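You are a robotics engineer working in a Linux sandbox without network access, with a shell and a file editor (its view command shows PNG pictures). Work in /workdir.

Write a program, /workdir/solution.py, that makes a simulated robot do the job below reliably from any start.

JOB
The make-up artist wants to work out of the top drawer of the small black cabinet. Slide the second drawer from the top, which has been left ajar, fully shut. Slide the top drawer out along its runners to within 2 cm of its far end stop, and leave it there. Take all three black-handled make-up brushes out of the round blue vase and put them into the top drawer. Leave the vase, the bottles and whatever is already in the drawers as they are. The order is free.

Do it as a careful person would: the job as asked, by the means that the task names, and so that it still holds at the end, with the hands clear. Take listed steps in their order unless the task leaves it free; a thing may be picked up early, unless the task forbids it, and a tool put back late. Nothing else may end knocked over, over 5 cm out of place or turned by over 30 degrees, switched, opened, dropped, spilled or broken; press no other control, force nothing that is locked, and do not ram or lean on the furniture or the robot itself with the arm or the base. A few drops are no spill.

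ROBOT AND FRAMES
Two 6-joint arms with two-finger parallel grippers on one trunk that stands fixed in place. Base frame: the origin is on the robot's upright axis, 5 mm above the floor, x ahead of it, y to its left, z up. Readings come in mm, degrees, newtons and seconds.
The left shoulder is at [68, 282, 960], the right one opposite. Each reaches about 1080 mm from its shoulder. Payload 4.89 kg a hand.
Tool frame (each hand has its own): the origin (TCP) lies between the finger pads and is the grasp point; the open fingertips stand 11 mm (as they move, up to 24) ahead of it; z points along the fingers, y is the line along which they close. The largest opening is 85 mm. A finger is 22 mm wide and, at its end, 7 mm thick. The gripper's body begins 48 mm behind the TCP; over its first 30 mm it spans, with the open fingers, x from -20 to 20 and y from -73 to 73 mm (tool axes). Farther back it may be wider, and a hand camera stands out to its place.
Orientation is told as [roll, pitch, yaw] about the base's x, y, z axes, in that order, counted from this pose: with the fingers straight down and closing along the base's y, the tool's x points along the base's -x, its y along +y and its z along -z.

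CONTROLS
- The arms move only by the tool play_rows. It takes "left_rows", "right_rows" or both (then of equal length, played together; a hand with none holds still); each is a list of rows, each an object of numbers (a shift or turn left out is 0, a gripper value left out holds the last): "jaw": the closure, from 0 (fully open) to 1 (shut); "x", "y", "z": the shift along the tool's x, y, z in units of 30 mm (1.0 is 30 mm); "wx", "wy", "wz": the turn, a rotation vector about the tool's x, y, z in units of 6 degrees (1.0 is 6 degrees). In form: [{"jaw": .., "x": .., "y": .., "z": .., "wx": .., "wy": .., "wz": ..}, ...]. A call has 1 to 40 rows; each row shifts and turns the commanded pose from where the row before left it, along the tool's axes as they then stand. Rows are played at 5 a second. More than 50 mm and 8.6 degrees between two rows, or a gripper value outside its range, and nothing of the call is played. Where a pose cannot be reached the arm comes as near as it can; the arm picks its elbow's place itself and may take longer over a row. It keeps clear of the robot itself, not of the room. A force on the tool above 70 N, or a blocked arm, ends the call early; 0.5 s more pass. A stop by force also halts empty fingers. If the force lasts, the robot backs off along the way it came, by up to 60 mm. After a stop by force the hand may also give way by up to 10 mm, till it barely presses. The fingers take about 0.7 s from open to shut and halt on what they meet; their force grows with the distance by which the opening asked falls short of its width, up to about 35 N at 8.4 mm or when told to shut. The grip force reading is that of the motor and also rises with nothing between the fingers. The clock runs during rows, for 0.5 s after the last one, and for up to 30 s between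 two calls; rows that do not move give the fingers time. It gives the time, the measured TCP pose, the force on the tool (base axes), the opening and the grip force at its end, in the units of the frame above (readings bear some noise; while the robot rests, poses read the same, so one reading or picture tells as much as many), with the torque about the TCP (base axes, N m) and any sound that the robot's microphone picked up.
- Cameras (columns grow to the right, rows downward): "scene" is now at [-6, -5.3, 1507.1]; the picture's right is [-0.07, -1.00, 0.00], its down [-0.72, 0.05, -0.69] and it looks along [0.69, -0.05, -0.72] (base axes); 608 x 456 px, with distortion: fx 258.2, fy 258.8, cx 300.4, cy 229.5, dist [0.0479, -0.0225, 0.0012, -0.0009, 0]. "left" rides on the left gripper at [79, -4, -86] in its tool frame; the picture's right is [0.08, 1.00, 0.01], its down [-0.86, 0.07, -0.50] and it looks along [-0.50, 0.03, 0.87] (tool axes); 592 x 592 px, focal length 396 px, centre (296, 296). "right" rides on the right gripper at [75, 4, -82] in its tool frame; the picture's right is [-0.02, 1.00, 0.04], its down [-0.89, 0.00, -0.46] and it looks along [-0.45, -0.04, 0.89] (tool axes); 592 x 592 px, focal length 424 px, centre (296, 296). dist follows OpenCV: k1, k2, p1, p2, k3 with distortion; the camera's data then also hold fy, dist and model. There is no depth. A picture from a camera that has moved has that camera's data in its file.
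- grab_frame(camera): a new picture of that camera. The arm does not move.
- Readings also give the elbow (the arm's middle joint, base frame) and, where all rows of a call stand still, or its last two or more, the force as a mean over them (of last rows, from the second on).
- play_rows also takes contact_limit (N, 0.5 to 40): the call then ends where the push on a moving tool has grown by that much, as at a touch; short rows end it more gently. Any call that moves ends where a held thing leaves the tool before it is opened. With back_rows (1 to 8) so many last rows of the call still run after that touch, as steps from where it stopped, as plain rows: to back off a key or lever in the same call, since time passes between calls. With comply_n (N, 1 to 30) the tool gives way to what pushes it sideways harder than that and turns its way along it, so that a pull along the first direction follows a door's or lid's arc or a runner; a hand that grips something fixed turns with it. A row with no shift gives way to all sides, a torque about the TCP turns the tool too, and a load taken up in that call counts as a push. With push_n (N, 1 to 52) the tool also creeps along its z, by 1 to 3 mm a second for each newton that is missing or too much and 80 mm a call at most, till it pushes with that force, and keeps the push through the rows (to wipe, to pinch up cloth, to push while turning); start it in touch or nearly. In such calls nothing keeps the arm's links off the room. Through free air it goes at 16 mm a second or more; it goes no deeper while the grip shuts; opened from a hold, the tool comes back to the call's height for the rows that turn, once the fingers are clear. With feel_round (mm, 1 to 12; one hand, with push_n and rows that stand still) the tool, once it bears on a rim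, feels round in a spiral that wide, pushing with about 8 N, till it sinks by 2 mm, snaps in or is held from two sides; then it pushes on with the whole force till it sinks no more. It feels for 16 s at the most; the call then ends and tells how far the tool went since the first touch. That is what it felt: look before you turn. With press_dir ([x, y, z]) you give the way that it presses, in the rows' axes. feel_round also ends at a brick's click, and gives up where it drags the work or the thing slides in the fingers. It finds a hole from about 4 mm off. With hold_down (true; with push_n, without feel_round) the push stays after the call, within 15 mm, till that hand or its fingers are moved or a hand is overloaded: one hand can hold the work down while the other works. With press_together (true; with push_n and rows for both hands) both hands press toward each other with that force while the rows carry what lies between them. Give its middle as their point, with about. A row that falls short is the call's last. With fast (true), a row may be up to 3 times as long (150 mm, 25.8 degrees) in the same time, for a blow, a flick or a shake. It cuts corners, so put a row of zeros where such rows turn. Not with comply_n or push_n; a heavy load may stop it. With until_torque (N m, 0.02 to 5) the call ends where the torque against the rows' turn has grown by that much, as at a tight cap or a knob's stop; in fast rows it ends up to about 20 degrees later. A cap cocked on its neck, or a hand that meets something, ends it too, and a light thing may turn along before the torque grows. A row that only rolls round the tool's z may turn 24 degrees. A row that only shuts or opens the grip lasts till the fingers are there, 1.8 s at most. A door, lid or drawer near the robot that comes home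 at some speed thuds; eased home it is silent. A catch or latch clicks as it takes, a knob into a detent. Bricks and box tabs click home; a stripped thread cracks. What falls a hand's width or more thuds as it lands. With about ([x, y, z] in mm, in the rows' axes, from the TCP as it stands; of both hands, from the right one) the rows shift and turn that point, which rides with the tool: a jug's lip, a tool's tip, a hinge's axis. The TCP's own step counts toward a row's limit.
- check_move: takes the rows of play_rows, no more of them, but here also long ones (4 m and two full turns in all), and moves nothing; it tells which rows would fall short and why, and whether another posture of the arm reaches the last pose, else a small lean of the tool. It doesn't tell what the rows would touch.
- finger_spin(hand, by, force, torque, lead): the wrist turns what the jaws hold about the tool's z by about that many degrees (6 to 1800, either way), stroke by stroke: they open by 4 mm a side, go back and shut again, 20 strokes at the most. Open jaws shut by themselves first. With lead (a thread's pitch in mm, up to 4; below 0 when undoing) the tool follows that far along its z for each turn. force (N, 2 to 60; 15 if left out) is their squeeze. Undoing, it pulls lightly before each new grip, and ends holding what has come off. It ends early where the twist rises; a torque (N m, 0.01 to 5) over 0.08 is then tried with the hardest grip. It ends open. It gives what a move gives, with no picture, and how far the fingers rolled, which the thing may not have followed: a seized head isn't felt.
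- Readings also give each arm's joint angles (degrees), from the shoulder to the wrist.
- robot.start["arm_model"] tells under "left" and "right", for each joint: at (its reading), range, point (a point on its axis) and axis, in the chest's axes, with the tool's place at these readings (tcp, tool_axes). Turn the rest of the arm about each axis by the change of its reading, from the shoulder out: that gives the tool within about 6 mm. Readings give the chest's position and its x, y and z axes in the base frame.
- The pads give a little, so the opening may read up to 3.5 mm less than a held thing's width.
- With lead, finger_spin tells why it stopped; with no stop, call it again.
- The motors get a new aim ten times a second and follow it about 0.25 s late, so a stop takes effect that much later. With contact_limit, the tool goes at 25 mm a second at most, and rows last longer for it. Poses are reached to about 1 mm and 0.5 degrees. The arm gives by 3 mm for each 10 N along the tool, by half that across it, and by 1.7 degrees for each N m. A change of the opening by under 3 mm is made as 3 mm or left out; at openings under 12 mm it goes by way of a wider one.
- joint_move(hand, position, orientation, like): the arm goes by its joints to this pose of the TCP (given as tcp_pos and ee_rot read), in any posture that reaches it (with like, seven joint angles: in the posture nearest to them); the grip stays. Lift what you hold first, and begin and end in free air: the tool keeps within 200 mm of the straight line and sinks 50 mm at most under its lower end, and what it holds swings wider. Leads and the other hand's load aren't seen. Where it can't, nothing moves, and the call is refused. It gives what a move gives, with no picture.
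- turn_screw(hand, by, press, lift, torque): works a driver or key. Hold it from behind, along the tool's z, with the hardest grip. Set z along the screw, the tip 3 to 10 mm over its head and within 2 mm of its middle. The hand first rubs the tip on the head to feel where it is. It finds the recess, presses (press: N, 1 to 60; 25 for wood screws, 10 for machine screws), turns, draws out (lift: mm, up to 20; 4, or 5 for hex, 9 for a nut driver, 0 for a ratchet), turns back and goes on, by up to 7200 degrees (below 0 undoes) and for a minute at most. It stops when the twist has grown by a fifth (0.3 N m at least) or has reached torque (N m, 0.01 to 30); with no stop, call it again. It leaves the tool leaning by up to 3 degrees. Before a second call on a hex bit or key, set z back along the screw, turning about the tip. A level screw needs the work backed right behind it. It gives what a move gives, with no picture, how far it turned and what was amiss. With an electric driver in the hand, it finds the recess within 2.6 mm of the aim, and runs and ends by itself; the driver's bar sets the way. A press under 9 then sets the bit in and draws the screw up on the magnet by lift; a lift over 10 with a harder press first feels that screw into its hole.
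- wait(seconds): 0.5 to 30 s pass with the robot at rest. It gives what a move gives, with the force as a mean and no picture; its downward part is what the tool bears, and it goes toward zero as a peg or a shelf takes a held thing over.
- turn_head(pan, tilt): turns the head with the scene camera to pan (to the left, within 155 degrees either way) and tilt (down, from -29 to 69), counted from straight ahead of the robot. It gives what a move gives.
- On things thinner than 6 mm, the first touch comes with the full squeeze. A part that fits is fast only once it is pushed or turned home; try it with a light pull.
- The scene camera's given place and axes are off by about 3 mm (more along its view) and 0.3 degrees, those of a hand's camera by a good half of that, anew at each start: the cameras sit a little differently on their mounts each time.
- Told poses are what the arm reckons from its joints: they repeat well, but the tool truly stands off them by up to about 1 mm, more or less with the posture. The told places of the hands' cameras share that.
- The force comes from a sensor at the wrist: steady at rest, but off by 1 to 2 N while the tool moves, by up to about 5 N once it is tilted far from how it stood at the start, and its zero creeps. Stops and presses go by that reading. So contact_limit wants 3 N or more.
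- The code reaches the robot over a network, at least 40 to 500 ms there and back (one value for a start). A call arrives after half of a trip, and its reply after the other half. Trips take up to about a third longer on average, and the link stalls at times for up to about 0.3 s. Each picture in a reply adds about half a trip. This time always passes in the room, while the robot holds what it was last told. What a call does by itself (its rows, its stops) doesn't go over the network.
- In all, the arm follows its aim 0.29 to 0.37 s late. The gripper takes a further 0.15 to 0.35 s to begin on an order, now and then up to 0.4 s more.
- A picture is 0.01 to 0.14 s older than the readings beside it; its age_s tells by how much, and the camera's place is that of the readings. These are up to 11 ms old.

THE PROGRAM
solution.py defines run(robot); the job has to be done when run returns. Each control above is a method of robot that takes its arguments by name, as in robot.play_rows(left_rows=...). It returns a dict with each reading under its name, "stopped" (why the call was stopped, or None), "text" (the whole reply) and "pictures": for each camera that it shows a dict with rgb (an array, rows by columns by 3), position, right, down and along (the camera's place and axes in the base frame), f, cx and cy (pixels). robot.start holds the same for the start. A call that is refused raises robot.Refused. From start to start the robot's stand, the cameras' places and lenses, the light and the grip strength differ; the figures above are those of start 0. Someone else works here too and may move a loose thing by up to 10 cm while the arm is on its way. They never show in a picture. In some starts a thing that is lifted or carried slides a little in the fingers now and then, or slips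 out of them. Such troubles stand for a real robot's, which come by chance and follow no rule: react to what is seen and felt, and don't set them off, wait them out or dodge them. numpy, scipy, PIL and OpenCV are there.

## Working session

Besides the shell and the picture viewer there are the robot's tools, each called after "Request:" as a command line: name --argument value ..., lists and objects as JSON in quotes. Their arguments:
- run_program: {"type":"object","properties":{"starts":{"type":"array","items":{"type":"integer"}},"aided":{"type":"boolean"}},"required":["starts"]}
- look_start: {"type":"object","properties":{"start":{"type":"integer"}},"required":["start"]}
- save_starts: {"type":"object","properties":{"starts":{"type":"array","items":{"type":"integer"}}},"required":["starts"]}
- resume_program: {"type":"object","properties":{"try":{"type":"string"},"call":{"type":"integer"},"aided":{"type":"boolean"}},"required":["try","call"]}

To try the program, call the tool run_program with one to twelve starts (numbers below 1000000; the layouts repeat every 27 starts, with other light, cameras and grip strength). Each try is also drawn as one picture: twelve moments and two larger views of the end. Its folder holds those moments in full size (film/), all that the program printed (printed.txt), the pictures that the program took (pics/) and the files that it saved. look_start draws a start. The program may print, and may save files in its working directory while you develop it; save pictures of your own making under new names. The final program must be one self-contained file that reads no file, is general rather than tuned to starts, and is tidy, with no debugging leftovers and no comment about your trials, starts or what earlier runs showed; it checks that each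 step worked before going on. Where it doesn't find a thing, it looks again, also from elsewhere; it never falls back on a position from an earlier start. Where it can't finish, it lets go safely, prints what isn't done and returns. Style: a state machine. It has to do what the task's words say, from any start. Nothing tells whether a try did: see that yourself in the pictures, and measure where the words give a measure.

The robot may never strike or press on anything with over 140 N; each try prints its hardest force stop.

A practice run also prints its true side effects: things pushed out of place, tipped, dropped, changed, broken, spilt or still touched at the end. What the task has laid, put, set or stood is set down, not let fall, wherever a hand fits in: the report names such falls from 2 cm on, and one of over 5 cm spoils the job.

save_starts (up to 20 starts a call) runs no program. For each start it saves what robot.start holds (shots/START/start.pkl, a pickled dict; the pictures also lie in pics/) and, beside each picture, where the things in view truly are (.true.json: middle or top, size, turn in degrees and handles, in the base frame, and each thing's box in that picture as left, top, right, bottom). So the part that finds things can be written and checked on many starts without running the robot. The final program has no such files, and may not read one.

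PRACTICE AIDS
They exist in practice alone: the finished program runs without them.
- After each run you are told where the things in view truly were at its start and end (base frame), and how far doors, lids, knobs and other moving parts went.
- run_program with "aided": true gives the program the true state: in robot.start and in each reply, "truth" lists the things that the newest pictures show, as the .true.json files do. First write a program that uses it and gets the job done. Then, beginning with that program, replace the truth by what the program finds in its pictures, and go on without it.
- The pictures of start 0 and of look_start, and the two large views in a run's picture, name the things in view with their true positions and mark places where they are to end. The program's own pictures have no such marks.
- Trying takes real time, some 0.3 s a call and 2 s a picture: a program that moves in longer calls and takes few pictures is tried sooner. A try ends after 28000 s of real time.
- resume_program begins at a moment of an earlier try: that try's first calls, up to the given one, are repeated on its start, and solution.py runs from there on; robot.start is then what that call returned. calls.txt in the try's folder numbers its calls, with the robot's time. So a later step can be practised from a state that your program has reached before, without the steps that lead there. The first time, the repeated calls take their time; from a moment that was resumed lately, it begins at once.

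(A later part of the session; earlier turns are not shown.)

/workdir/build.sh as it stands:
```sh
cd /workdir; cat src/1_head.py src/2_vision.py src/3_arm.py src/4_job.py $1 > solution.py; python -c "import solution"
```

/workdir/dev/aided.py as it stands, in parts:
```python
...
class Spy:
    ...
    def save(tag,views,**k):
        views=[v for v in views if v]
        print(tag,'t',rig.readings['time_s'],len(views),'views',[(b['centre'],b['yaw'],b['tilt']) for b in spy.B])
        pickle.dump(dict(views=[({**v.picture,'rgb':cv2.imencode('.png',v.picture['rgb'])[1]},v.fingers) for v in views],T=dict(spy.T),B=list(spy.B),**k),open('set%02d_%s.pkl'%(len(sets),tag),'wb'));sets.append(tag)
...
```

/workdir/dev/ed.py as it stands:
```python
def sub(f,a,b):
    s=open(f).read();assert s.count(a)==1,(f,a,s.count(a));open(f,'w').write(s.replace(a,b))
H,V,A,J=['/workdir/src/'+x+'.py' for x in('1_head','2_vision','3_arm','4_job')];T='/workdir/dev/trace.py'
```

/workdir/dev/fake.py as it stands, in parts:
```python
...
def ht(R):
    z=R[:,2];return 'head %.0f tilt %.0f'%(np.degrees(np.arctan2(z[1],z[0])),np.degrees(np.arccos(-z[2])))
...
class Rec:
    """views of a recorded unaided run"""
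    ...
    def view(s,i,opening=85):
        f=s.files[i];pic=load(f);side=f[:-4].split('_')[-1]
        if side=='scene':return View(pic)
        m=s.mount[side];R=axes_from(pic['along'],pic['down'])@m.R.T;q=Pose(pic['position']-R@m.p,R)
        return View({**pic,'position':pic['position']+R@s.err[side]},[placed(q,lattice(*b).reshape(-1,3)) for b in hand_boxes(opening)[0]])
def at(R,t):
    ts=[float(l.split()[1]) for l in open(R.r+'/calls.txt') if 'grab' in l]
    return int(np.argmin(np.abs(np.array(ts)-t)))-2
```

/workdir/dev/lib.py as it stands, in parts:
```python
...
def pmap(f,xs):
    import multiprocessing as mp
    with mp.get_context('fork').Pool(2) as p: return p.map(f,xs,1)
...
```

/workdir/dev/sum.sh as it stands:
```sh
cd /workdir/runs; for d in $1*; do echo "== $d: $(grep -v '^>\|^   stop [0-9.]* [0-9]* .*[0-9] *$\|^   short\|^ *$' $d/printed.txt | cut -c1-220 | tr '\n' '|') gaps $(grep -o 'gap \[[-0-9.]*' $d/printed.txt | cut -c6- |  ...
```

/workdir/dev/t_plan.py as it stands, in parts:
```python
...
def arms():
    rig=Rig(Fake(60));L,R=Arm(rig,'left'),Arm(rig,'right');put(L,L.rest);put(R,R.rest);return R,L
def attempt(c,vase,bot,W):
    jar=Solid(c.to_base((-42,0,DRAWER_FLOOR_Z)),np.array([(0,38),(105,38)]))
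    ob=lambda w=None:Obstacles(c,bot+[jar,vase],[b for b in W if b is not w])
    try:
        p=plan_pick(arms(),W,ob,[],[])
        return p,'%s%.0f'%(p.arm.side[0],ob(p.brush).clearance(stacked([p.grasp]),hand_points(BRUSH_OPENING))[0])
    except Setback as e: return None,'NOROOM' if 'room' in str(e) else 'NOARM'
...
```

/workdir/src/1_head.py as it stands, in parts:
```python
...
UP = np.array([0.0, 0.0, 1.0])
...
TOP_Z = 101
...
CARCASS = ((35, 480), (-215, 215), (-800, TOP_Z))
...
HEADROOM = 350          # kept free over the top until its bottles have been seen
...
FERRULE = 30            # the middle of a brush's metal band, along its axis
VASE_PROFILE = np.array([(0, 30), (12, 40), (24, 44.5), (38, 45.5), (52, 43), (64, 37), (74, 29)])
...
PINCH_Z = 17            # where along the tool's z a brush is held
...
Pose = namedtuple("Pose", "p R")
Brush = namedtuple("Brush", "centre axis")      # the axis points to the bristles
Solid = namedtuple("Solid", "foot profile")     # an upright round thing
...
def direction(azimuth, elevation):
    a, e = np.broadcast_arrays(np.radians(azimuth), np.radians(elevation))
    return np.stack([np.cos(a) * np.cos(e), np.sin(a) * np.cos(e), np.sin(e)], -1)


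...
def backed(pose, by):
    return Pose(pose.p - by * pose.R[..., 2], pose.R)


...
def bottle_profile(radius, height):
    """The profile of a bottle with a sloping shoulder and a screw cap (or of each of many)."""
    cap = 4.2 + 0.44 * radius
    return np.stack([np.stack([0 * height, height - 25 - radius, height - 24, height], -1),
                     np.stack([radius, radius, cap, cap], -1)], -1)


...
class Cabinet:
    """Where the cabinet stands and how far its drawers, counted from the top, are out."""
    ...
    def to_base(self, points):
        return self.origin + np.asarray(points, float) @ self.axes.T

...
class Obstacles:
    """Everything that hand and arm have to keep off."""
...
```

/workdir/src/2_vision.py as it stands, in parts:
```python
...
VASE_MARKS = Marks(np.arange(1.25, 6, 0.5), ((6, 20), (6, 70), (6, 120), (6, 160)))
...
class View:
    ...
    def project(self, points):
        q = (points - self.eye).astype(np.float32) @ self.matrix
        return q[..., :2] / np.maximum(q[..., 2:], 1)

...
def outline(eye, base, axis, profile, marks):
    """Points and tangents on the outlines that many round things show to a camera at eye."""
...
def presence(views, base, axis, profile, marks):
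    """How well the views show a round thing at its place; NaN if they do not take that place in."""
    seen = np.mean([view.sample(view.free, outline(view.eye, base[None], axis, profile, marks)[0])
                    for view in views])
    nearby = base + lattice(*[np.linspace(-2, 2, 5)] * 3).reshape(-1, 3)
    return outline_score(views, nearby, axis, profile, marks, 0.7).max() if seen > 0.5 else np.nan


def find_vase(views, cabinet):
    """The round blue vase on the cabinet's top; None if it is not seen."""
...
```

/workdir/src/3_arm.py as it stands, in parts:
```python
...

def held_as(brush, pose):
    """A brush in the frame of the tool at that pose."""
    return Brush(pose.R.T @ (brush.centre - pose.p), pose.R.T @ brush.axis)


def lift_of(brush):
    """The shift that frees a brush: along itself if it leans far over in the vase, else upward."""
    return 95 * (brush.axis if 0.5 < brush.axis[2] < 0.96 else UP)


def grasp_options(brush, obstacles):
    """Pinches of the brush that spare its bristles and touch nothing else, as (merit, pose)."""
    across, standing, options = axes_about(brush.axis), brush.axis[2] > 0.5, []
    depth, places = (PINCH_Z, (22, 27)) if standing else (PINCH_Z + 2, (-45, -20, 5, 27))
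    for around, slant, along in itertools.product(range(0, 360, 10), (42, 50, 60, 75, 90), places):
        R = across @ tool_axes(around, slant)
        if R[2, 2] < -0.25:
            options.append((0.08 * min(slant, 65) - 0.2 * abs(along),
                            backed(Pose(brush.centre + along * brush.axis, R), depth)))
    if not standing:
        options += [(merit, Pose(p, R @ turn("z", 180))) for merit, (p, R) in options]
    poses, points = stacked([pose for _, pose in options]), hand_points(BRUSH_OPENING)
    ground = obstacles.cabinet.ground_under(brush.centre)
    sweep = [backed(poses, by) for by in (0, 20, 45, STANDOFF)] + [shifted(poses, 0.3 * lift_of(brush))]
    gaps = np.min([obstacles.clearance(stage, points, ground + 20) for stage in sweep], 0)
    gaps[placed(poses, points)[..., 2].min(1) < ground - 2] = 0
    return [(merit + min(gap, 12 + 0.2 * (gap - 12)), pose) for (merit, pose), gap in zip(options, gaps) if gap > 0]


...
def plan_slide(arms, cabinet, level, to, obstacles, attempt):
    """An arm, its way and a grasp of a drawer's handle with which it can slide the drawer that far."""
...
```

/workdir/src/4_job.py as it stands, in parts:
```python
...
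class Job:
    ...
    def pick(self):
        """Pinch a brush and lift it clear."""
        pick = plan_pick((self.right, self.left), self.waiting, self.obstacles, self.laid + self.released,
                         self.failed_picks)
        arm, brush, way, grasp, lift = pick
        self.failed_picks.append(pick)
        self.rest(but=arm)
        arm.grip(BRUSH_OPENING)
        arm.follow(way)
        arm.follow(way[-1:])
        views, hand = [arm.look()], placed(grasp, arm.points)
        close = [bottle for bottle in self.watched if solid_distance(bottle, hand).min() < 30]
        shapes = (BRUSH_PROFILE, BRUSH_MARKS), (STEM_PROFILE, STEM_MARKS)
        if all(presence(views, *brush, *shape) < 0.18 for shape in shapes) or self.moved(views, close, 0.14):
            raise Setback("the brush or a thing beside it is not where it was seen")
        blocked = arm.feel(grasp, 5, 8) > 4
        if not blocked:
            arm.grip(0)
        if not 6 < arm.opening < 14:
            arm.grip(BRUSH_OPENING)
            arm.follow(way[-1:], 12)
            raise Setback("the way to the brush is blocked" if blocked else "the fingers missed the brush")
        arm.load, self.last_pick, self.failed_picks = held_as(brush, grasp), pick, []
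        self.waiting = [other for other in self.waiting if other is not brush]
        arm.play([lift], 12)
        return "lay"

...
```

```bash
cd /workdir/dev && python - <<'EOF'
from ed import *
sub(A,"(PINCH_Z, (22, 27))","(PINCH_Z, (22, 27, 35))")
sub(A,'''            options.append((0.08 * min(slant, 65) - 0.2 * abs(along),
                            backed(Pose(brush.centre + along * brush.axis, R), depth)))
''','''            merit = 0.08 * min(slant, 65) - 0.2 * abs(along) - 0.6 * max(along - FERRULE, 0)
            options.append((merit, backed(Pose(brush.centre + along * brush.axis, R), depth)))
''')
sub(A,'''    if not standing:
''','''    if brush.axis[2] < UPRIGHT:
''')
sub(A,"brush.axis[2] > 0.5, []","brush.axis[2] > LYING, []")
sub(A,"if 0.5 < brush.axis[2] < 0.96 else","if LYING < brush.axis[2] < UPRIGHT else")
sub(A,"\n\ndef held_as","LYING, UPRIGHT = 0.5, 0.96      # bounds on the upward part of a brush's axis; between them it leans\n\n\ndef held_as")
sub(J,"if not 6 < arm.opening < 14:","if not 6 < arm.opening < 18:")
EOF
grep -n -A3 '^DESCENT' ../src/3_arm.py; time python t_plan.py
```

```text
204:DESCENT = 130           # the straight way down into the drawer
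205-LYING, UPRIGHT = 0.5, 0.96      # bounds on the upward part of a brush's axis; between them it leans
206-
207-
0 ['r8', 'r8', 'r9', 'r6', 'l6', 'r6', 'r7', 'r7']
1 ['r8', 'r8', 'r8', 'r6', 'l6', 'r6', 'r8', 'r7']
2 ['r2', 'r8', 'r9', 'r10', 'r3', 'r3', 'r6', 'r7']
3 ['r0', 'r8', 'r8', 'NOARM', 'r7', 'r6', 'r7', 'r8']
5 ['r2', 'r8', 'r7', 'r9', 'r6', 'r6', 'r6', 'r7']
6 ['r1', 'r7', 'r8', 'l9', 'l3', 'r6', 'r8', 'r7']
7 ['r0', 'r6', 'r9', 'r10', 'r3', 'r3', 'r7', 'r7']
8 ['r2', 'r6', 'r8', 'r1', 'l1', 'r6', 'r8', 'r7']
9 ['r1', 'r7', 'r9', 'r3', 'r2', 'r6', 'r8', 'r7']
10 ['r0', 'r8', 'r8', 'r3', 'r8', 'r9', 'r7', 'r8']
11 ['r1', 'r8', 'r8', 'r9', 'r10', 'r10', 'r7', 'r8']
12 ['r7', 'r8', 'r9', 'r9', 'l9', 'l3', 'r6', 'r6']
13 ['r8', 'r9', 'r9', 'r0', 'l0', 'r6', 'r9', 'r9']
real	1m41.816s
user	3m9.280s
sys	0m0.476s
```

```bash
cd /workdir/dev && cat > t_syn.py <<'EOF'
from t_plan import *
def syn(k):
    g=np.random.default_rng(k);u=g.uniform
    c=Cabinet((u(615,720),u(0,220),u(755,778)),u(-8,8));o=[]
    c.out=[0,u(90,150),0]
    for lv,to in((1,0),(0,300)):
        try:
            a,_,gr=plan_slide(arms()[::-1],c,lv,to,Obstacles(c,boxes=[(*CARCASS[:2],(TOP_Z,TOP_Z+HEADROOM))]),0);o.append(a.side[0]+ht(gr.R)[-2:])
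        except Setback: o.append('NOSLIDE')
        c.out[lv]=to
    vase=Solid(c.to_base((u(120,138),u(-158,-138),TOP_Z)),VASE_PROFILE)
    spec=[(u(130,230),u(70,82),19,u(118,136)),(u(75,125),u(105,130),21,u(145,160)),(u(-20,5),u(84,95),25,u(220,250)),(u(30,60),u(110,140),25,u(220,250))]
    bot=[Solid(vase.foot+d*direction(a+c.yaw,0),bottle_profile(np.float64(r),np.float64(h))) for a,d,r,h in spec]
    bot.append(Solid(c.to_base((u(90,170),u(50,150),TOP_Z)),bottle_profile(np.float64(24),np.float64(215))))
    ph=u(0,120) if k%2 else u(40,80)
    W=[Brush(vase.foot+22*direction(ph+a,0)+75*UP,direction(ph+a,81)) for a in(0,120,240)]
    while W:
        p,s=attempt(c,vase,bot,W);o.append(s+(p and '@%.0f'%((p.grasp.p+PINCH_Z*p.grasp.R[:,2]-p.brush.centre)@p.brush.axis) or ''))
        if not p:break
        W=[b for b in W if b is not p.brush]
    return k,c.origin.round(),round(c.yaw),'mousse',round(spec[0][0]),'ph',round(ph),*o
if __name__=='__main__':
    for x in pmap(syn,range(int(sys.argv[1]),int(sys.argv[2]))):
        if any('NO' in s or ('@' in s and int(s[1:].split('@')[0])<6) for s in x[7:]) or x[0]<8:print(*x)
EOF
time python t_syn.py 0 100
```

```text
0 [682.  59. 756.] -8 mousse 203 ph 45 l45 l45 r14@27 r3@22 r15@27
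1 [669. 209. 758.] 7 mousse 171 ph 34 l45 l45 r15@27 r15@27 r15@27
2 [642.  66. 774.] -7 mousse 136 ph 60 l45 l45 r14@27 r15@27 r15@27
3 [624.  52. 773.] 1 mousse 146 ph 117 l45 l45 r15@27 r15@27 r15@27
4 [714. 112. 777.] -7 mousse 147 ph 78 l45 l45 r15@27 r15@27 r15@27
5 [700. 178. 767.] -3 mousse 135 ph 33 l45 l45 r15@27 r15@27 r15@27
6 [672.  76. 763.] -2 mousse 163 ph 45 l45 l45 r15@27 r15@27 r15@27
7 [681. 197. 773.] -4 mousse 212 ph 19 l45 r45 r15@27 r15@27 r14@27
9 [706.  63. 769.] 4 mousse 222 ph 94 l45 l45 r14@27 r5@22 r13@27
10 [715.  46. 774.] -6 mousse 214 ph 74 l45 l45 r14@27 r5@27 r15@27
14 [702.  79. 771.] 6 mousse 202 ph 76 l45 l45 r14@27 r2@22 r15@27
46 [710.  17. 761.] 2 mousse 208 ph 74 l45 l45 r14@27 r6@35 l3@22
80 [692.   4. 756.] 2 mousse 208 ph 54 l45 l45 r14@27 r3@22 r15@27
real	6m18.207s
user	12m12.920s
sys	0m2.339s
```

```bash
cd /workdir; sh build.sh dev/trace.py
```

```text
(no output)
```

Request:
run_program --starts '[108,109,111,112,114,115,116,117,118,119,120,121]'

```text
start 108: the program ran to its end; ended at 478 s after 312 calls; force stops 0; side effects: none; picture: runs/021_start108/film.png
truly, at the start (base frame, mm): black cabinet second drawer middle [778.0, 124.0, 523.0], slid to 96.2 (shut 0.0, open 300.0); black cabinet top drawer middle [875.0, 121.0, 712.0], slid to 0.0 (shut 0.0, open 300.0); make-up brush middle [783.0, -18.0, 938.0], turned -150.0 degrees; make-up brush middle [814.0, 5.0, 938.0], turned 66.0 degrees; make-up brush middle [818.0, -33.0, 938.0], turned -54.0 degrees; mousse bottle middle [737.0, -35.0, 924.0], turned -42.0 degrees; smoothing lotion bottle middle [829.0, 252.0, 958.0], turned 86.0 degrees; globe vase middle [805.0, -15.0, 899.0], turned 6.0 degrees; scalp tonic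 bottle middle [829.0, 112.0, 934.0], turned -52.0 degrees; volume lotion bottle middle [895.0, -40.0, 983.0], turned -12.0 degrees
truly, at the end (base frame, mm): black cabinet second drawer middle [875.0, 121.0, 523.0], slid to 0.0 (shut 0.0, open 300.0); black cabinet top drawer middle [576.0, 130.0, 712.0], slid to 299.1 (shut 0.0, open 300.0); make-up brush middle [573.0, 114.0, 667.0], turned -137.0 degrees; inside of the black cabinet top drawer top [643.0, 128.0, 660.0], turned -2.0 degrees; make-up brush middle [544.0, 34.0, 667.0], turned 104.0 degrees
truly, parts that move: black cabinet second drawer slides from 0 (shut) to 300 (open) mm: 96.2 at the start, -0 to 97 on the way, 0 at the end; black cabinet top drawer slides from 0 (shut) to 300 (open) mm: 0 at the start, 0 to 300 on the way, 299.1 at the end; black cabinet third drawer slides from 0 (shut) to 300 (open) mm: 0 at the start, 0 to 0 on the way, 0 at the end

start 109: the program ran to its end; ended at 396 s after 260 calls; force stops 0; side effects: none; picture: runs/021_start109/film.png
truly, at the start (base frame, mm): black cabinet second drawer middle [777.0, 137.0, 526.0], slid to 97.4 (shut 0.0, open 300.0); black cabinet top drawer middle [874.0, 144.0, 715.0], slid to 0.0 (shut 0.0, open 300.0); make-up brush middle [800.0, -3.0, 941.0], turned -174.0 degrees; make-up brush middle [832.0, 19.0, 941.0], turned 66.0 degrees; make-up brush middle [835.0, -19.0, 941.0], turned -54.0 degrees; mousse bottle middle [752.0, -25.0, 926.0], turned -36.0 degrees; globe vase middle [823.0, -1.0, 902.0], turned 6.0 degrees; smoothing lotion bottle middle [775.0, 280.0, 964.0], turned 137.0 degrees; volume lotion bottle middle [910.0, -14.0, 979.0], turned -6.0 degrees; scalp tonic bottle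 middle [816.0, 131.0, 943.0], turned -50.0 degrees; texture lotion bottle middle [907.0, 67.0, 991.0], turned 35.0 degrees
truly, at the end (base frame, mm): black cabinet second drawer middle [874.0, 144.0, 526.0], slid to 0.0 (shut 0.0, open 300.0); black cabinet top drawer middle [576.0, 124.0, 715.0], slid to 299.3 (shut 0.0, open 300.0); make-up brush middle [553.0, 144.0, 670.0], turned -162.0 degrees; inside of the black cabinet top drawer top [643.0, 129.0, 663.0], turned 4.0 degrees; make-up brush middle [554.0, 5.0, 670.0], turned 109.0 degrees; make-up brush middle [507.0, 39.0, 670.0], turned -28.0 degrees
truly, parts that move: black cabinet second drawer slides from 0 (shut) to 300 (open) mm: 97.4 at the start, -0 to 97.4 on the way, 0 at the end; black cabinet top drawer slides from 0 (shut) to 300 (open) mm: 0 at the start, 0 to 300 on the way, 299.3 at the end; black cabinet third drawer slides from 0 (shut) to 300 (open) mm: 0 at the start, 0 to 0 on the way, 0 at the end

start 111: the program ran to its end; ended at 415 s after 265 calls; force stops 0; side effects: none; picture: runs/021_start111/film.png
truly, at the start (base frame, mm): black cabinet second drawer middle [760.0, 150.0, 524.0], slid to 138.9 (shut 0.0, open 300.0); black cabinet top drawer middle [899.0, 155.0, 713.0], slid to 0.0 (shut 0.0, open 300.0); make-up brush middle [820.0, 1.0, 939.0], turned 179.0 degrees; make-up brush middle [853.0, 19.0, 939.0], turned 59.0 degrees; make-up brush middle [852.0, -19.0, 939.0], turned -61.0 degrees; smoothing lotion bottle middle [844.0, 292.0, 971.0], turned 143.0 degrees; mousse bottle middle [781.0, 45.0, 927.0], turned -58.0 degrees; scalp tonic bottle middle [827.0, 116.0, 938.0], turned 4.0 degrees
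truly, at the end (base frame, mm): black cabinet second drawer middle [899.0, 155.0, 524.0], slid to 0.0 (shut 0.0, open 300.0); black cabinet top drawer middle [601.0, 144.0, 713.0], slid to 298.0 (shut 0.0, open 300.0); make-up brush middle [609.0, 227.0, 668.0], turned -88.0 degrees; inside of the black cabinet top drawer top [669.0, 147.0, 661.0], turned 2.0 degrees; make-up brush middle [632.0, 83.0, 668.0], turned 21.0 degrees
truly, parts that move: black cabinet second drawer slides from 0 (shut) to 300 (open) mm: 138.9 at the start, 0 to 139 on the way, 0 at the end; black cabinet top drawer slides from 0 (shut) to 300 (open) mm: 0 at the start, 0 to 300 on the way, 298 at the end; black cabinet third drawer slides from 0 (shut) to 300 (open) mm: 0 at the start, 0 to 0 on the way, 0 at the end

start 112: the program ran to its end; ended at 504 s after 306 calls; force stops 0; side effects: none; picture: runs/021_start112/film.png
truly, at the start (base frame, mm): black cabinet second drawer middle [685.0, 214.0, 520.0], slid to 137.7 (shut 0.0, open 300.0); black cabinet top drawer middle [822.0, 231.0, 709.0], slid to 0.0 (shut 0.0, open 300.0); make-up brush middle [754.0, 86.0, 934.0], turned -164.0 degrees; make-up brush middle [789.0, 102.0, 934.0], turned 53.0 degrees; make-up brush middle [790.0, 67.0, 934.0], turned -38.0 degrees; smoothing lotion bottle middle [730.0, 285.0, 964.0], turned 68.0 degrees; mousse bottle middle [715.0, 37.0, 918.0], turned -35.0 degrees; globe vase middle [776.0, 84.0, 896.0], turned -6.0 degrees; scalp tonic bottle middle [797.0, 203.0, 933.0], turned -23.0 degrees; volume lotion bottle middle [866.0, 75.0, 985.0], turned -3.0 degrees
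truly, at the end (base frame, mm): black cabinet second drawer middle [822.0, 231.0, 520.0], slid to 0.0 (shut 0.0, open 300.0); black cabinet top drawer middle [525.0, 195.0, 709.0], slid to 298.9 (shut 0.0, open 300.0); inside of the black cabinet top drawer top [592.0, 203.0, 656.0], turned 7.0 degrees; make-up brush middle [528.0, 177.0, 663.0], turned 50.0 degrees; smoothing lotion bottle middle [730.0, 285.0, 964.0], turned 68.0 degrees
truly, parts that move: black cabinet second drawer slides from 0 (shut) to 300 (open) mm: 137.7 at the start, -0 to 138.1 on the way, 0 at the end; black cabinet top drawer slides from 0 (shut) to 300 (open) mm: 0 at the start, 0 to 300 on the way, 298.9 at the end; black cabinet third drawer slides from 0 (shut) to 300 (open) mm: 0 at the start, 0 to 0 on the way, 0 at the end

start 114: the program ran to its end; ended at 391 s after 280 calls; force stops 0; side effects: none; picture: runs/021_start114/film.png
truly, at the start (base frame, mm): black cabinet second drawer middle [711.0, 164.0, 523.0], slid to 103.6 (shut 0.0, open 300.0); black cabinet top drawer middle [814.0, 174.0, 712.0], slid to 0.0 (shut 0.0, open 300.0); make-up brush middle [747.0, 19.0, 937.0], turned -167.0 degrees; make-up brush middle [776.0, 45.0, 937.0], turned 73.0 degrees; make-up brush middle [784.0, 7.0, 937.0], turned -47.0 degrees; smoothing lotion bottle middle [703.0, 275.0, 968.0], turned 73.0 degrees; mousse bottle middle [698.0, 2.0, 924.0], turned -34.0 degrees; scalp tonic bottle middle [719.0, 124.0, 936.0], turned -33.0 degrees; globe vase middle [769.0, 24.0, 899.0], turned 13.0 degrees; volume lotion bottle middle [855.0, 18.0, 985.0], turned -4.0 degrees; texture lotion bottle middle [830.0, 147.0, 982.0], turned 20.0 degrees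; tea tree lotion bottle middle [913.0, 64.0, 931.0], turned 54.0 degrees; hair rinse bottle middle [964.0, 269.0, 998.0], turned 89.0 degrees
truly, at the end (base frame, mm): black cabinet second drawer middle [814.0, 174.0, 523.0], slid to 0.0 (shut 0.0, open 300.0); black cabinet top drawer middle [517.0, 144.0, 712.0], slid to 298.6 (shut 0.0, open 300.0); make-up brush middle [492.0, 185.0, 666.0], turned 179.0 degrees; inside of the black cabinet top drawer top [585.0, 151.0, 659.0], turned 6.0 degrees; make-up brush middle [437.0, 240.0, 666.0], turned -140.0 degrees; make-up brush middle [472.0, 119.0, 666.0], turned -160.0 degrees; smoothing lotion bottle middle [703.0, 275.0, 968.0], turned 73.0 degrees
truly, parts that move: black cabinet second drawer slides from 0 (shut) to 300 (open) mm: 103.6 at the start, -0 to 104.4 on the way, 0 at the end; black cabinet top drawer slides from 0 (shut) to 300 (open) mm: 0 at the start, 0 to 299.9 on the way, 298.6 at the end; black cabinet third drawer slides from 0 (shut) to 300 (open) mm: 0 at the start, 0 to 0 on the way, 0 at the end

start 115: the program ran to its end; ended at 400 s after 255 calls; force stops 0; side effects: none; picture: runs/021_start115/film.png
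truly, at the start (base frame, mm): black cabinet second drawer middle [730.0, 35.0, 520.0], slid to 113.1 (shut 0.0, open 300.0); black cabinet top drawer middle [842.0, 27.0, 709.0], slid to 0.0 (shut 0.0, open 300.0); make-up brush middle [750.0, -113.0, 935.0], turned -173.0 degrees; make-up brush middle [781.0, -91.0, 935.0], turned 67.0 degrees; make-up brush middle [785.0, -128.0, 935.0], turned -53.0 degrees; mousse bottle middle [698.0, -123.0, 923.0], turned -44.0 degrees; volume lotion bottle middle [855.0, -134.0, 987.0], turned -14.0 degrees; globe vase middle [772.0, -111.0, 896.0], turned 7.0 degrees; smoothing lotion bottle middle [744.0, 134.0, 964.0], turned 41.0 degrees; texture lotion bottle middle [867.0, -48.0, 974.0], turned -2.0 degrees; tea tree lotion bottle middle [949.0, -141.0, 929.0], turned 12.0 degrees; scalp tonic bottle middle [784.0, 28.0, 931.0], turned -12.0 degrees; hair primer bottle middle [970.0, -82.0, 940.0], turned -3.0 degrees
truly, at the end (base frame, mm): black cabinet second drawer middle [842.0, 27.0, 520.0], slid to 0.0 (shut 0.0, open 300.0); black cabinet top drawer middle [543.0, 49.0, 709.0], slid to 300.0 (shut 0.0, open 300.0); make-up brush middle [566.0, -32.0, 664.0], turned -93.0 degrees; inside of the black cabinet top drawer top [611.0, 44.0, 657.0], turned -4.0 degrees; make-up brush middle [528.0, 50.0, 664.0], turned 0.0 degrees
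truly, parts that move: black cabinet second drawer slides from 0 (shut) to 300 (open) mm: 113.1 at the start, -0 to 113.3 on the way, 0 at the end; black cabinet top drawer slides from 0 (shut) to 300 (open) mm: 0 at the start, 0 to 300 on the way, 300 at the end; black cabinet third drawer slides from 0 (shut) to 300 (open) mm: 0 at the start, 0 to 0 on the way, 0 at the end

start 116: the program ran to its end; ended at 389 s after 305 calls; force stops 0; side effects: none; picture: runs/021_start116/film.png
truly, at the start (base frame, mm): black cabinet second drawer middle [740.0, 117.0, 536.0], slid to 106.5 (shut 0.0, open 300.0); black cabinet top drawer middle [847.0, 121.0, 725.0], slid to 0.0 (shut 0.0, open 300.0); make-up brush middle [768.0, -32.0, 950.0], turned 162.0 degrees; make-up brush middle [801.0, -12.0, 950.0], turned 62.0 degrees; make-up brush middle [802.0, -50.0, 950.0], turned -67.0 degrees; mousse bottle middle [719.0, -44.0, 939.0], turned -38.0 degrees; globe vase middle [790.0, -31.0, 912.0], turned 2.0 degrees; smoothing lotion bottle middle [803.0, 198.0, 978.0], turned 87.0 degrees; volume lotion bottle middle [877.0, -38.0, 996.0], turned -8.0 degrees; texture lotion bottle middle [850.0, 48.0, 990.0], turned 12.0 degrees; scalp tonic bottle middle [837.0, 126.0, 948.0], turned -27.0 degrees
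truly, at the end (base frame, mm): black cabinet second drawer middle [847.0, 121.0, 536.0], slid to -0.0 (shut 0.0, open 300.0); black cabinet top drawer middle [548.0, 111.0, 725.0], slid to 299.2 (shut 0.0, open 300.0); make-up brush middle [484.0, 36.0, 679.0], turned 1.0 degrees; inside of the black cabinet top drawer top [616.0, 113.0, 672.0], turned 2.0 degrees; make-up brush middle [545.0, 92.0, 679.0], turned 35.0 degrees
truly, parts that move: black cabinet second drawer slides from 0 (shut) to 300 (open) mm: 106.5 at the start, -0 to 106.9 on the way, -0 at the end; black cabinet top drawer slides from 0 (shut) to 300 (open) mm: 0 at the start, 0 to 300 on the way, 299.2 at the end; black cabinet third drawer slides from 0 (shut) to 300 (open) mm: 0 at the start, 0 to 0 on the way, 0 at the end

start 117: the program ran to its end; ended at 414 s after 263 calls; force stops 0; side effects: none; picture: runs/021_start117/film.png
truly, at the start (base frame, mm): black cabinet second drawer middle [720.0, 127.0, 531.0], slid to 98.1 (shut 0.0, open 300.0); black cabinet top drawer middle [818.0, 134.0, 721.0], slid to 0.0 (shut 0.0, open 300.0); make-up brush middle [747.0, -23.0, 946.0], turned -179.0 degrees; make-up brush middle [774.0, 5.0, 946.0], turned 76.0 degrees; make-up brush middle [784.0, -32.0, 946.0], turned -44.0 degrees; mousse bottle middle [698.0, -36.0, 937.0], turned -36.0 degrees; globe vase middle [769.0, -16.0, 907.0], turned 16.0 degrees; volume lotion bottle middle [855.0, -24.0, 986.0], turned -6.0 degrees; smoothing lotion bottle middle [788.0, 222.0, 978.0], turned 44.0 degrees; scalp tonic bottle middle [786.0, 119.0, 945.0], turned -51.0 degrees; texture lotion bottle middle [860.0, 108.0, 991.0], turned 26.0 degrees
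truly, at the end (base frame, mm): black cabinet second drawer middle [818.0, 134.0, 531.0], slid to 0.0 (shut 0.0, open 300.0); black cabinet top drawer middle [520.0, 111.0, 721.0], slid to 299.3 (shut 0.0, open 300.0); make-up brush middle [543.0, 192.0, 675.0], turned -86.0 degrees; inside of the black cabinet top drawer top [587.0, 116.0, 668.0], turned 4.0 degrees; make-up brush middle [448.0, 105.0, 675.0], turned -140.0 degrees; make-up brush middle [501.0, 109.0, 675.0], turned 19.0 degrees
truly, parts that move: black cabinet second drawer slides from 0 (shut) to 300 (open) mm: 98.1 at the start, -0 to 98.2 on the way, 0 at the end; black cabinet top drawer slides from 0 (shut) to 300 (open) mm: 0 at the start, 0 to 300 on the way, 299.3 at the end; black cabinet third drawer slides from 0 (shut) to 300 (open) mm: 0 at the start, 0 to 0 on the way, 0 at the end

start 118: the program ran to its end; ended at 376 s after 255 calls; force stops 0; side effects: none; picture: runs/021_start118/film.png
truly, at the start (base frame, mm): black cabinet second drawer middle [738.0, 111.0, 525.0], slid to 108.2 (shut 0.0, open 300.0); black cabinet top drawer middle [847.0, 112.0, 715.0], slid to 0.0 (shut 0.0, open 300.0); make-up brush middle [767.0, -51.0, 940.0], turned -163.0 degrees; make-up brush middle [793.0, -23.0, 940.0], turned 76.0 degrees; make-up brush middle [804.0, -60.0, 940.0], turned -43.0 degrees; smoothing lotion bottle middle [761.0, 186.0, 971.0], turned 43.0 degrees; mousse bottle middle [721.0, -5.0, 924.0], turned -42.0 degrees; globe vase middle [788.0, -45.0, 901.0], turned 17.0 degrees; volume lotion bottle middle [874.0, -47.0, 988.0], turned -9.0 degrees; scalp tonic bottle middle [803.0, 121.0, 942.0], turned -44.0 degrees
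truly, at the end (base frame, mm): black cabinet second drawer middle [847.0, 112.0, 525.0], slid to 0.0 (shut 0.0, open 300.0); black cabinet top drawer middle [547.0, 108.0, 715.0], slid to 299.3 (shut 0.0, open 300.0); make-up brush middle [574.0, 187.0, 669.0], turned -90.0 degrees; inside of the black cabinet top drawer top [615.0, 109.0, 662.0], turned 1.0 degrees; make-up brush middle [531.0, 29.0, 669.0], turned -126.0 degrees; make-up brush middle [530.0, 108.0, 669.0], turned 14.0 degrees
truly, parts that move: black cabinet second drawer slides from 0 (shut) to 300 (open) mm: 108.2 at the start, 0 to 108.9 on the way, 0 at the end; black cabinet top drawer slides from 0 (shut) to 300 (open) mm: 0 at the start, 0 to 300 on the way, 299.3 at the end; black cabinet third drawer slides from 0 (shut) to 300 (open) mm: 0 at the start, 0 to 0 on the way, 0 at the end

start 119: the program ran to its end; ended at 434 s after 258 calls; force stops 0; side effects: none; picture: runs/021_start119/film.png
truly, at the start (base frame, mm): black cabinet second drawer middle [692.0, 24.0, 529.0], slid to 132.6 (shut 0.0, open 300.0); black cabinet top drawer middle [825.0, 14.0, 718.0], slid to 0.0 (shut 0.0, open 300.0); make-up brush middle [733.0, -131.0, 944.0], turned 165.0 degrees; make-up brush middle [770.0, -121.0, 944.0], turned 45.0 degrees; make-up brush middle [760.0, -158.0, 944.0], turned -75.0 degrees; mousse bottle middle [683.0, -94.0, 929.0], turned -75.0 degrees; smoothing lotion bottle middle [823.0, 147.0, 976.0], turned 64.0 degrees; scalp tonic bottle middle [749.0, 18.0, 944.0], turned -53.0 degrees; globe vase middle [754.0, -137.0, 905.0], turned -15.0 degrees; volume lotion bottle middle [838.0, -147.0, 986.0], turned -14.0 degrees;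 texture lotion bottle middle [828.0, -47.0, 979.0], turned 0.0 degrees
truly, at the end (base frame, mm): black cabinet second drawer middle [825.0, 14.0, 529.0], slid to 0.0 (shut 0.0, open 300.0); black cabinet top drawer middle [526.0, 35.0, 718.0], slid to 299.3 (shut 0.0, open 300.0); make-up brush middle [523.0, -35.0, 673.0], turned -94.0 degrees; inside of the black cabinet top drawer top [594.0, 31.0, 665.0], turned -4.0 degrees; make-up brush middle [564.0, 117.0, 673.0], turned -105.0 degrees; make-up brush middle [521.0, 41.0, 672.0], turned 8.0 degrees
truly, parts that move: black cabinet second drawer slides from 0 (shut) to 300 (open) mm: 132.6 at the start, 0 to 133 on the way, 0 at the end; black cabinet top drawer slides from 0 (shut) to 300 (open) mm: 0 at the start, 0 to 300 on the way, 299.3 at the end; black cabinet third drawer slides from 0 (shut) to 300 (open) mm: 0 at the start, 0 to 0 on the way, 0 at the end

start 120: the program ran to its end; ended at 409 s after 271 calls; force stops 0; side effects: none; picture: runs/021_start120/film.png
truly, at the start (base frame, mm): black cabinet second drawer middle [691.0, 147.0, 533.0], slid to 138.1 (shut 0.0, open 300.0); black cabinet top drawer middle [829.0, 147.0, 723.0], slid to 0.0 (shut 0.0, open 300.0); make-up brush middle [744.0, 8.0, 948.0], turned -179.0 degrees; make-up brush middle [777.0, 28.0, 948.0], turned 49.0 degrees; make-up brush middle [778.0, -10.0, 948.0], turned -59.0 degrees; mousse bottle middle [718.0, -48.0, 935.0], turned -28.0 degrees; smoothing lotion bottle middle [777.0, 272.0, 975.0], turned 40.0 degrees; globe vase middle [766.0, 8.0, 909.0], turned 1.0 degrees; volume lotion bottle middle [854.0, -13.0, 986.0], turned -10.0 degrees; scalp tonic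 bottle middle [748.0, 128.0, 949.0], turned -14.0 degrees; texture lotion bottle middle [868.0, 66.0, 993.0], turned 5.0 degrees; gloss serum bottle middle [906.0, 131.0, 983.0], turned 43.0 degrees; tea tree lotion bottle middle [937.0, 33.0, 946.0], turned 56.0 degrees
truly, at the end (base frame, mm): black cabinet second drawer middle [829.0, 147.0, 533.0], slid to 0.0 (shut 0.0, open 300.0); black cabinet top drawer middle [530.0, 147.0, 723.0], slid to 299.2 (shut 0.0, open 300.0); make-up brush middle [514.0, 151.0, 677.0], turned 10.0 degrees; inside of the black cabinet top drawer top [597.0, 147.0, 670.0], turned 0.0 degrees; make-up brush middle [485.0, 49.0, 677.0], turned 104.0 degrees
truly, parts that move: black cabinet second drawer slides from 0 (shut) to 300 (open) mm: 138.1 at the start, 0 to 138.3 on the way, 0 at the end; black cabinet top drawer slides from 0 (shut) to 300 (open) mm: 0 at the start, 0 to 300 on the way, 299.2 at the end; black cabinet third drawer slides from 0 (shut) to 300 (open) mm: 0 at the start, 0 to 0 on the way, 0 at the end

start 121: the program ran to its end; ended at 370 s after 287 calls; force stops 0; side effects: none; picture: runs/021_start121/film.png
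truly, at the start (base frame, mm): black cabinet second drawer middle [728.0, 126.0, 522.0], slid to 142.1 (shut 0.0, open 300.0); black cabinet top drawer middle [870.0, 120.0, 711.0], slid to 0.0 (shut 0.0, open 300.0); make-up brush middle [779.0, -26.0, 937.0], turned 177.0 degrees; make-up brush middle [813.0, -9.0, 937.0], turned 57.0 degrees; make-up brush middle [811.0, -47.0, 937.0], turned -63.0 degrees; mousse bottle middle [729.0, -34.0, 926.0], turned -43.0 degrees; globe vase middle [801.0, -27.0, 898.0], turned -3.0 degrees; smoothing lotion bottle middle [776.0, 267.0, 965.0], turned 69.0 degrees; volume lotion bottle middle [906.0, -51.0, 974.0], turned 12.0 degrees; texture lotion bottle middle [911.0, 42.0, 976.0], turned -38.0 degrees; scalp tonic bottle middle [844.0, 114.0, 941.0], turned -45.0 degrees; hair primer bottle middle [1004.0, -48.0, 932.0], turned 69.0 degrees
truly, at the end (base frame, mm): black cabinet second drawer middle [869.0, 120.0, 522.0], slid to 0.0 (shut 0.0, open 300.0); black cabinet top drawer middle [571.0, 133.0, 711.0], slid to 299.0 (shut 0.0, open 300.0); make-up brush middle [593.0, 214.0, 666.0], turned -94.0 degrees; inside of the black cabinet top drawer top [638.0, 130.0, 658.0], turned -3.0 degrees; make-up brush middle [569.0, 40.0, 666.0], turned -139.0 degrees; make-up brush middle [572.0, 115.0, 666.0], turned 36.0 degrees
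truly, parts that move: black cabinet second drawer slides from 0 (shut) to 300 (open) mm: 142.1 at the start, 0 to 142.7 on the way, 0 at the end; black cabinet top drawer slides from 0 (shut) to 300 (open) mm: 0 at the start, 0 to 300 on the way, 299 at the end; black cabinet third drawer slides from 0 (shut) to 300 (open) mm: 0 at the start, 0 to 0 on the way, 0 at the end
```

```bash
cd /workdir && sh dev/sum.sh 021; grep -ho ' b0\.[0-9]*' runs/021*/printed.txt | sort | head -8 | tr '\n' ' ';  grep -ho ' v0\.[0-9]*' runs/021*/printed.txt | sort | head -4 | tr '\n' ' '; grep -ho 'out[0-9.]*' runs/021*/printed.txt | tr '\n' ' '
```

```text
== 021_start108: search: a brush is neither in the vase, nor in the drawer, nor on the top|Done.| gaps 13.5 7.8 14.  short 11.2 15.6 11.3  limits 20 20 4 4 4 
== 021_start109: Done.| gaps 14.9 7.6 13.6  short 12.8 12.6 15.0  limits 20 20 4 4 4 
== 021_start111: Done.| gaps 12.5 12.3 11.9  short 11.5 14.3 11.4  limits 20 20 4 4 4 
== 021_start112: survey_vase: things on the top are not where they were seen|Done.| gaps 12.8 12.6 13.6  short 11.4 11.2 11.4  limits 20 20 4 4 4 
== 021_start114: Done.| gaps 14.2 9.9 15.4  short 13.4 13.6 13.5  limits 20 20 4 4 4 
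== 021_start115: Done.| gaps 13.7 8.2 14.3  short 12.1 14.1 7.0  limits 20 20 4 4 4 
== 021_start116: Done.| gaps 13. 5.7 14.1  short 12.0 12.2 11.5  limits 20 20 4 4 4 
== 021_start117: Done.| gaps 12.4 7. 12.9  short 11.0 11.2 10.7  limits 20 20 4 4 4 
== 021_start118: Done.| gaps 13.6 13.6 14.1  short 12.0 12.7 13.3  limits 20 20 4 4 4 
== 021_start119: Done.| gaps 15.1 15.4 15.3  short 13.0 16.3 13.8  limits 20 20 4 4 4 
== 021_start120:    SOUND 50.9 thud|Done.| gaps 13.7 13.7 13.4  short 11.9 14.1 13.6  limits 20 20 30 4 4 4 
== 021_start121:    SOUND 42.4 thud|Done.| gaps 14.6 7.5 12.4  short 12.2 12.5 13.2  limits 20 20 30 4 4 4 
 b0.23  b0.27  b0.28  b0.32  b0.32  b0.33  b0.34  b0.34  v0.25  v0.38  v0.39  v0.40 out301.0 out299.0 out302.0 out297.0 out300.0 out298.0 out301.0 out299.0 out300.0 out299.0 out299.0 out299.0 out301.0 out300.0 out299.0 out299.0 out298.0 out297.0 out300.0 out300.0 out301.0 out300.0 out300.0 out299.0 
```

```bash
cd /workdir && grep 'survey_vase\|locate' runs/021_start112/printed.txt | head -4| sed 's/\] \[.*pres/] ... pres/' | cut -c1-250; grep 'locate' runs/021_start112/printed.txt; grep 'survey_drawer' runs/021_start108/printed.txt; cd dev; cat > t94.py <<'EOF'
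from fake import *
R=Rec('/workdir/runs/021_start108')
ts=re.findall(r'> survey_drawer (\S+)',R.txt)
k=at(R,float(ts[3])+.2);V=[R.view(i) for i in range(k-2,k+1)]
a=np.hstack([v.rgb[20:420,90:490]**.5 for v in V])
R=Rec('/workdir/runs/021_start112')
rows=[a]
vase=np.array([776,84,R.cab.top_z])
for tag in('top','vase'):
    k=at(R,float(re.findall(r'> survey_%s (\S+)'%tag,R.txt)[0])+.2);V=[R.view(i) for i in range(k-3,k+1)]
    f=find_vase(V,R.cab);print(f.foot,presence(V,f.foot,UP,VASE_PROFILE,VASE_MARKS))
    if tag=='top':f0=f
    ims=[]
    for v in V:
        im=v.rgb.copy();u=v.project(vase+50*UP).astype(int)
        for p in v.project(outline(v.eye,f0.foot[None],UP,VASE_PROFILE,VASE_MARKS)[0][0]):cv2.circle(im,p.round().astype(int),1,(1,0,0),-1)
        ims.append(cv2.resize(cv2.getRectSubPix((im*255).astype('u1'),(150,150),u.tolist()),(300,300))/255)
    rows.append(np.hstack(ims))
Image.fromarray((np.vstack(rows)*255).astype('u1')).save('m.png')
EOF
python t94.py
```

```text
> locate 32.3 cpu1 [632.1 209.7 758.8] 6.5 [  0. 141.   0.] None [0.4 2.  2.6] [ 0.1 -2.8 -2.7]
> survey_vase 169.9 cpu9 [774.3  85.2 859.8] ... pres 0.68 0.58 0.46 0.32 v0.45 0.68 0.58 0.46 0.32 [787.8  68.1 933.9] [787.8 103.4 933.1] [752.9  87.  934. ]
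> survey_vase 268.8 cpu2 pres v0.48 0.69 0.57 0.45 0.34 [787.6 103.8 933.2] [752.9  86.7 933.6]
> survey_vase 351.8 cpu2 pres v0.51 0.68 0.58 0.45 0.33 [786.9 103.1 933. ]
> locate 32.3 cpu1 [632.1 209.7 758.8] 6.5 [  0. 141.   0.] None [0.4 2.  2.6] [ 0.1 -2.8 -2.7]
> survey_drawer 112.6 cpu1 [641.9 127.3 661.3] laid
> survey_drawer 232.0 cpu1 [642.1 127.1 661.3] laid [498.4 113.5 666.6]
> survey_drawer 315.9 cpu2 [643.5 127.2 661.3] laid [499.2 113.  665.8] [573.7 112.9 664.8]
> survey_drawer 391.4 cpu1 [642.2 126.9 661.3] laid [498.6 113.3 667. ] [572.8 112.9 667.1]
> survey_drawer 442.5 cpu1 [642.5 127.  661.3] laid [497.6 112.1 667.6] [572.4 113.2 667. ] [543.2  33.7 665.4]
[774.3  85.3 859.8] 0.46792492
[774.2  85.4 859.8] 0.45179766
```

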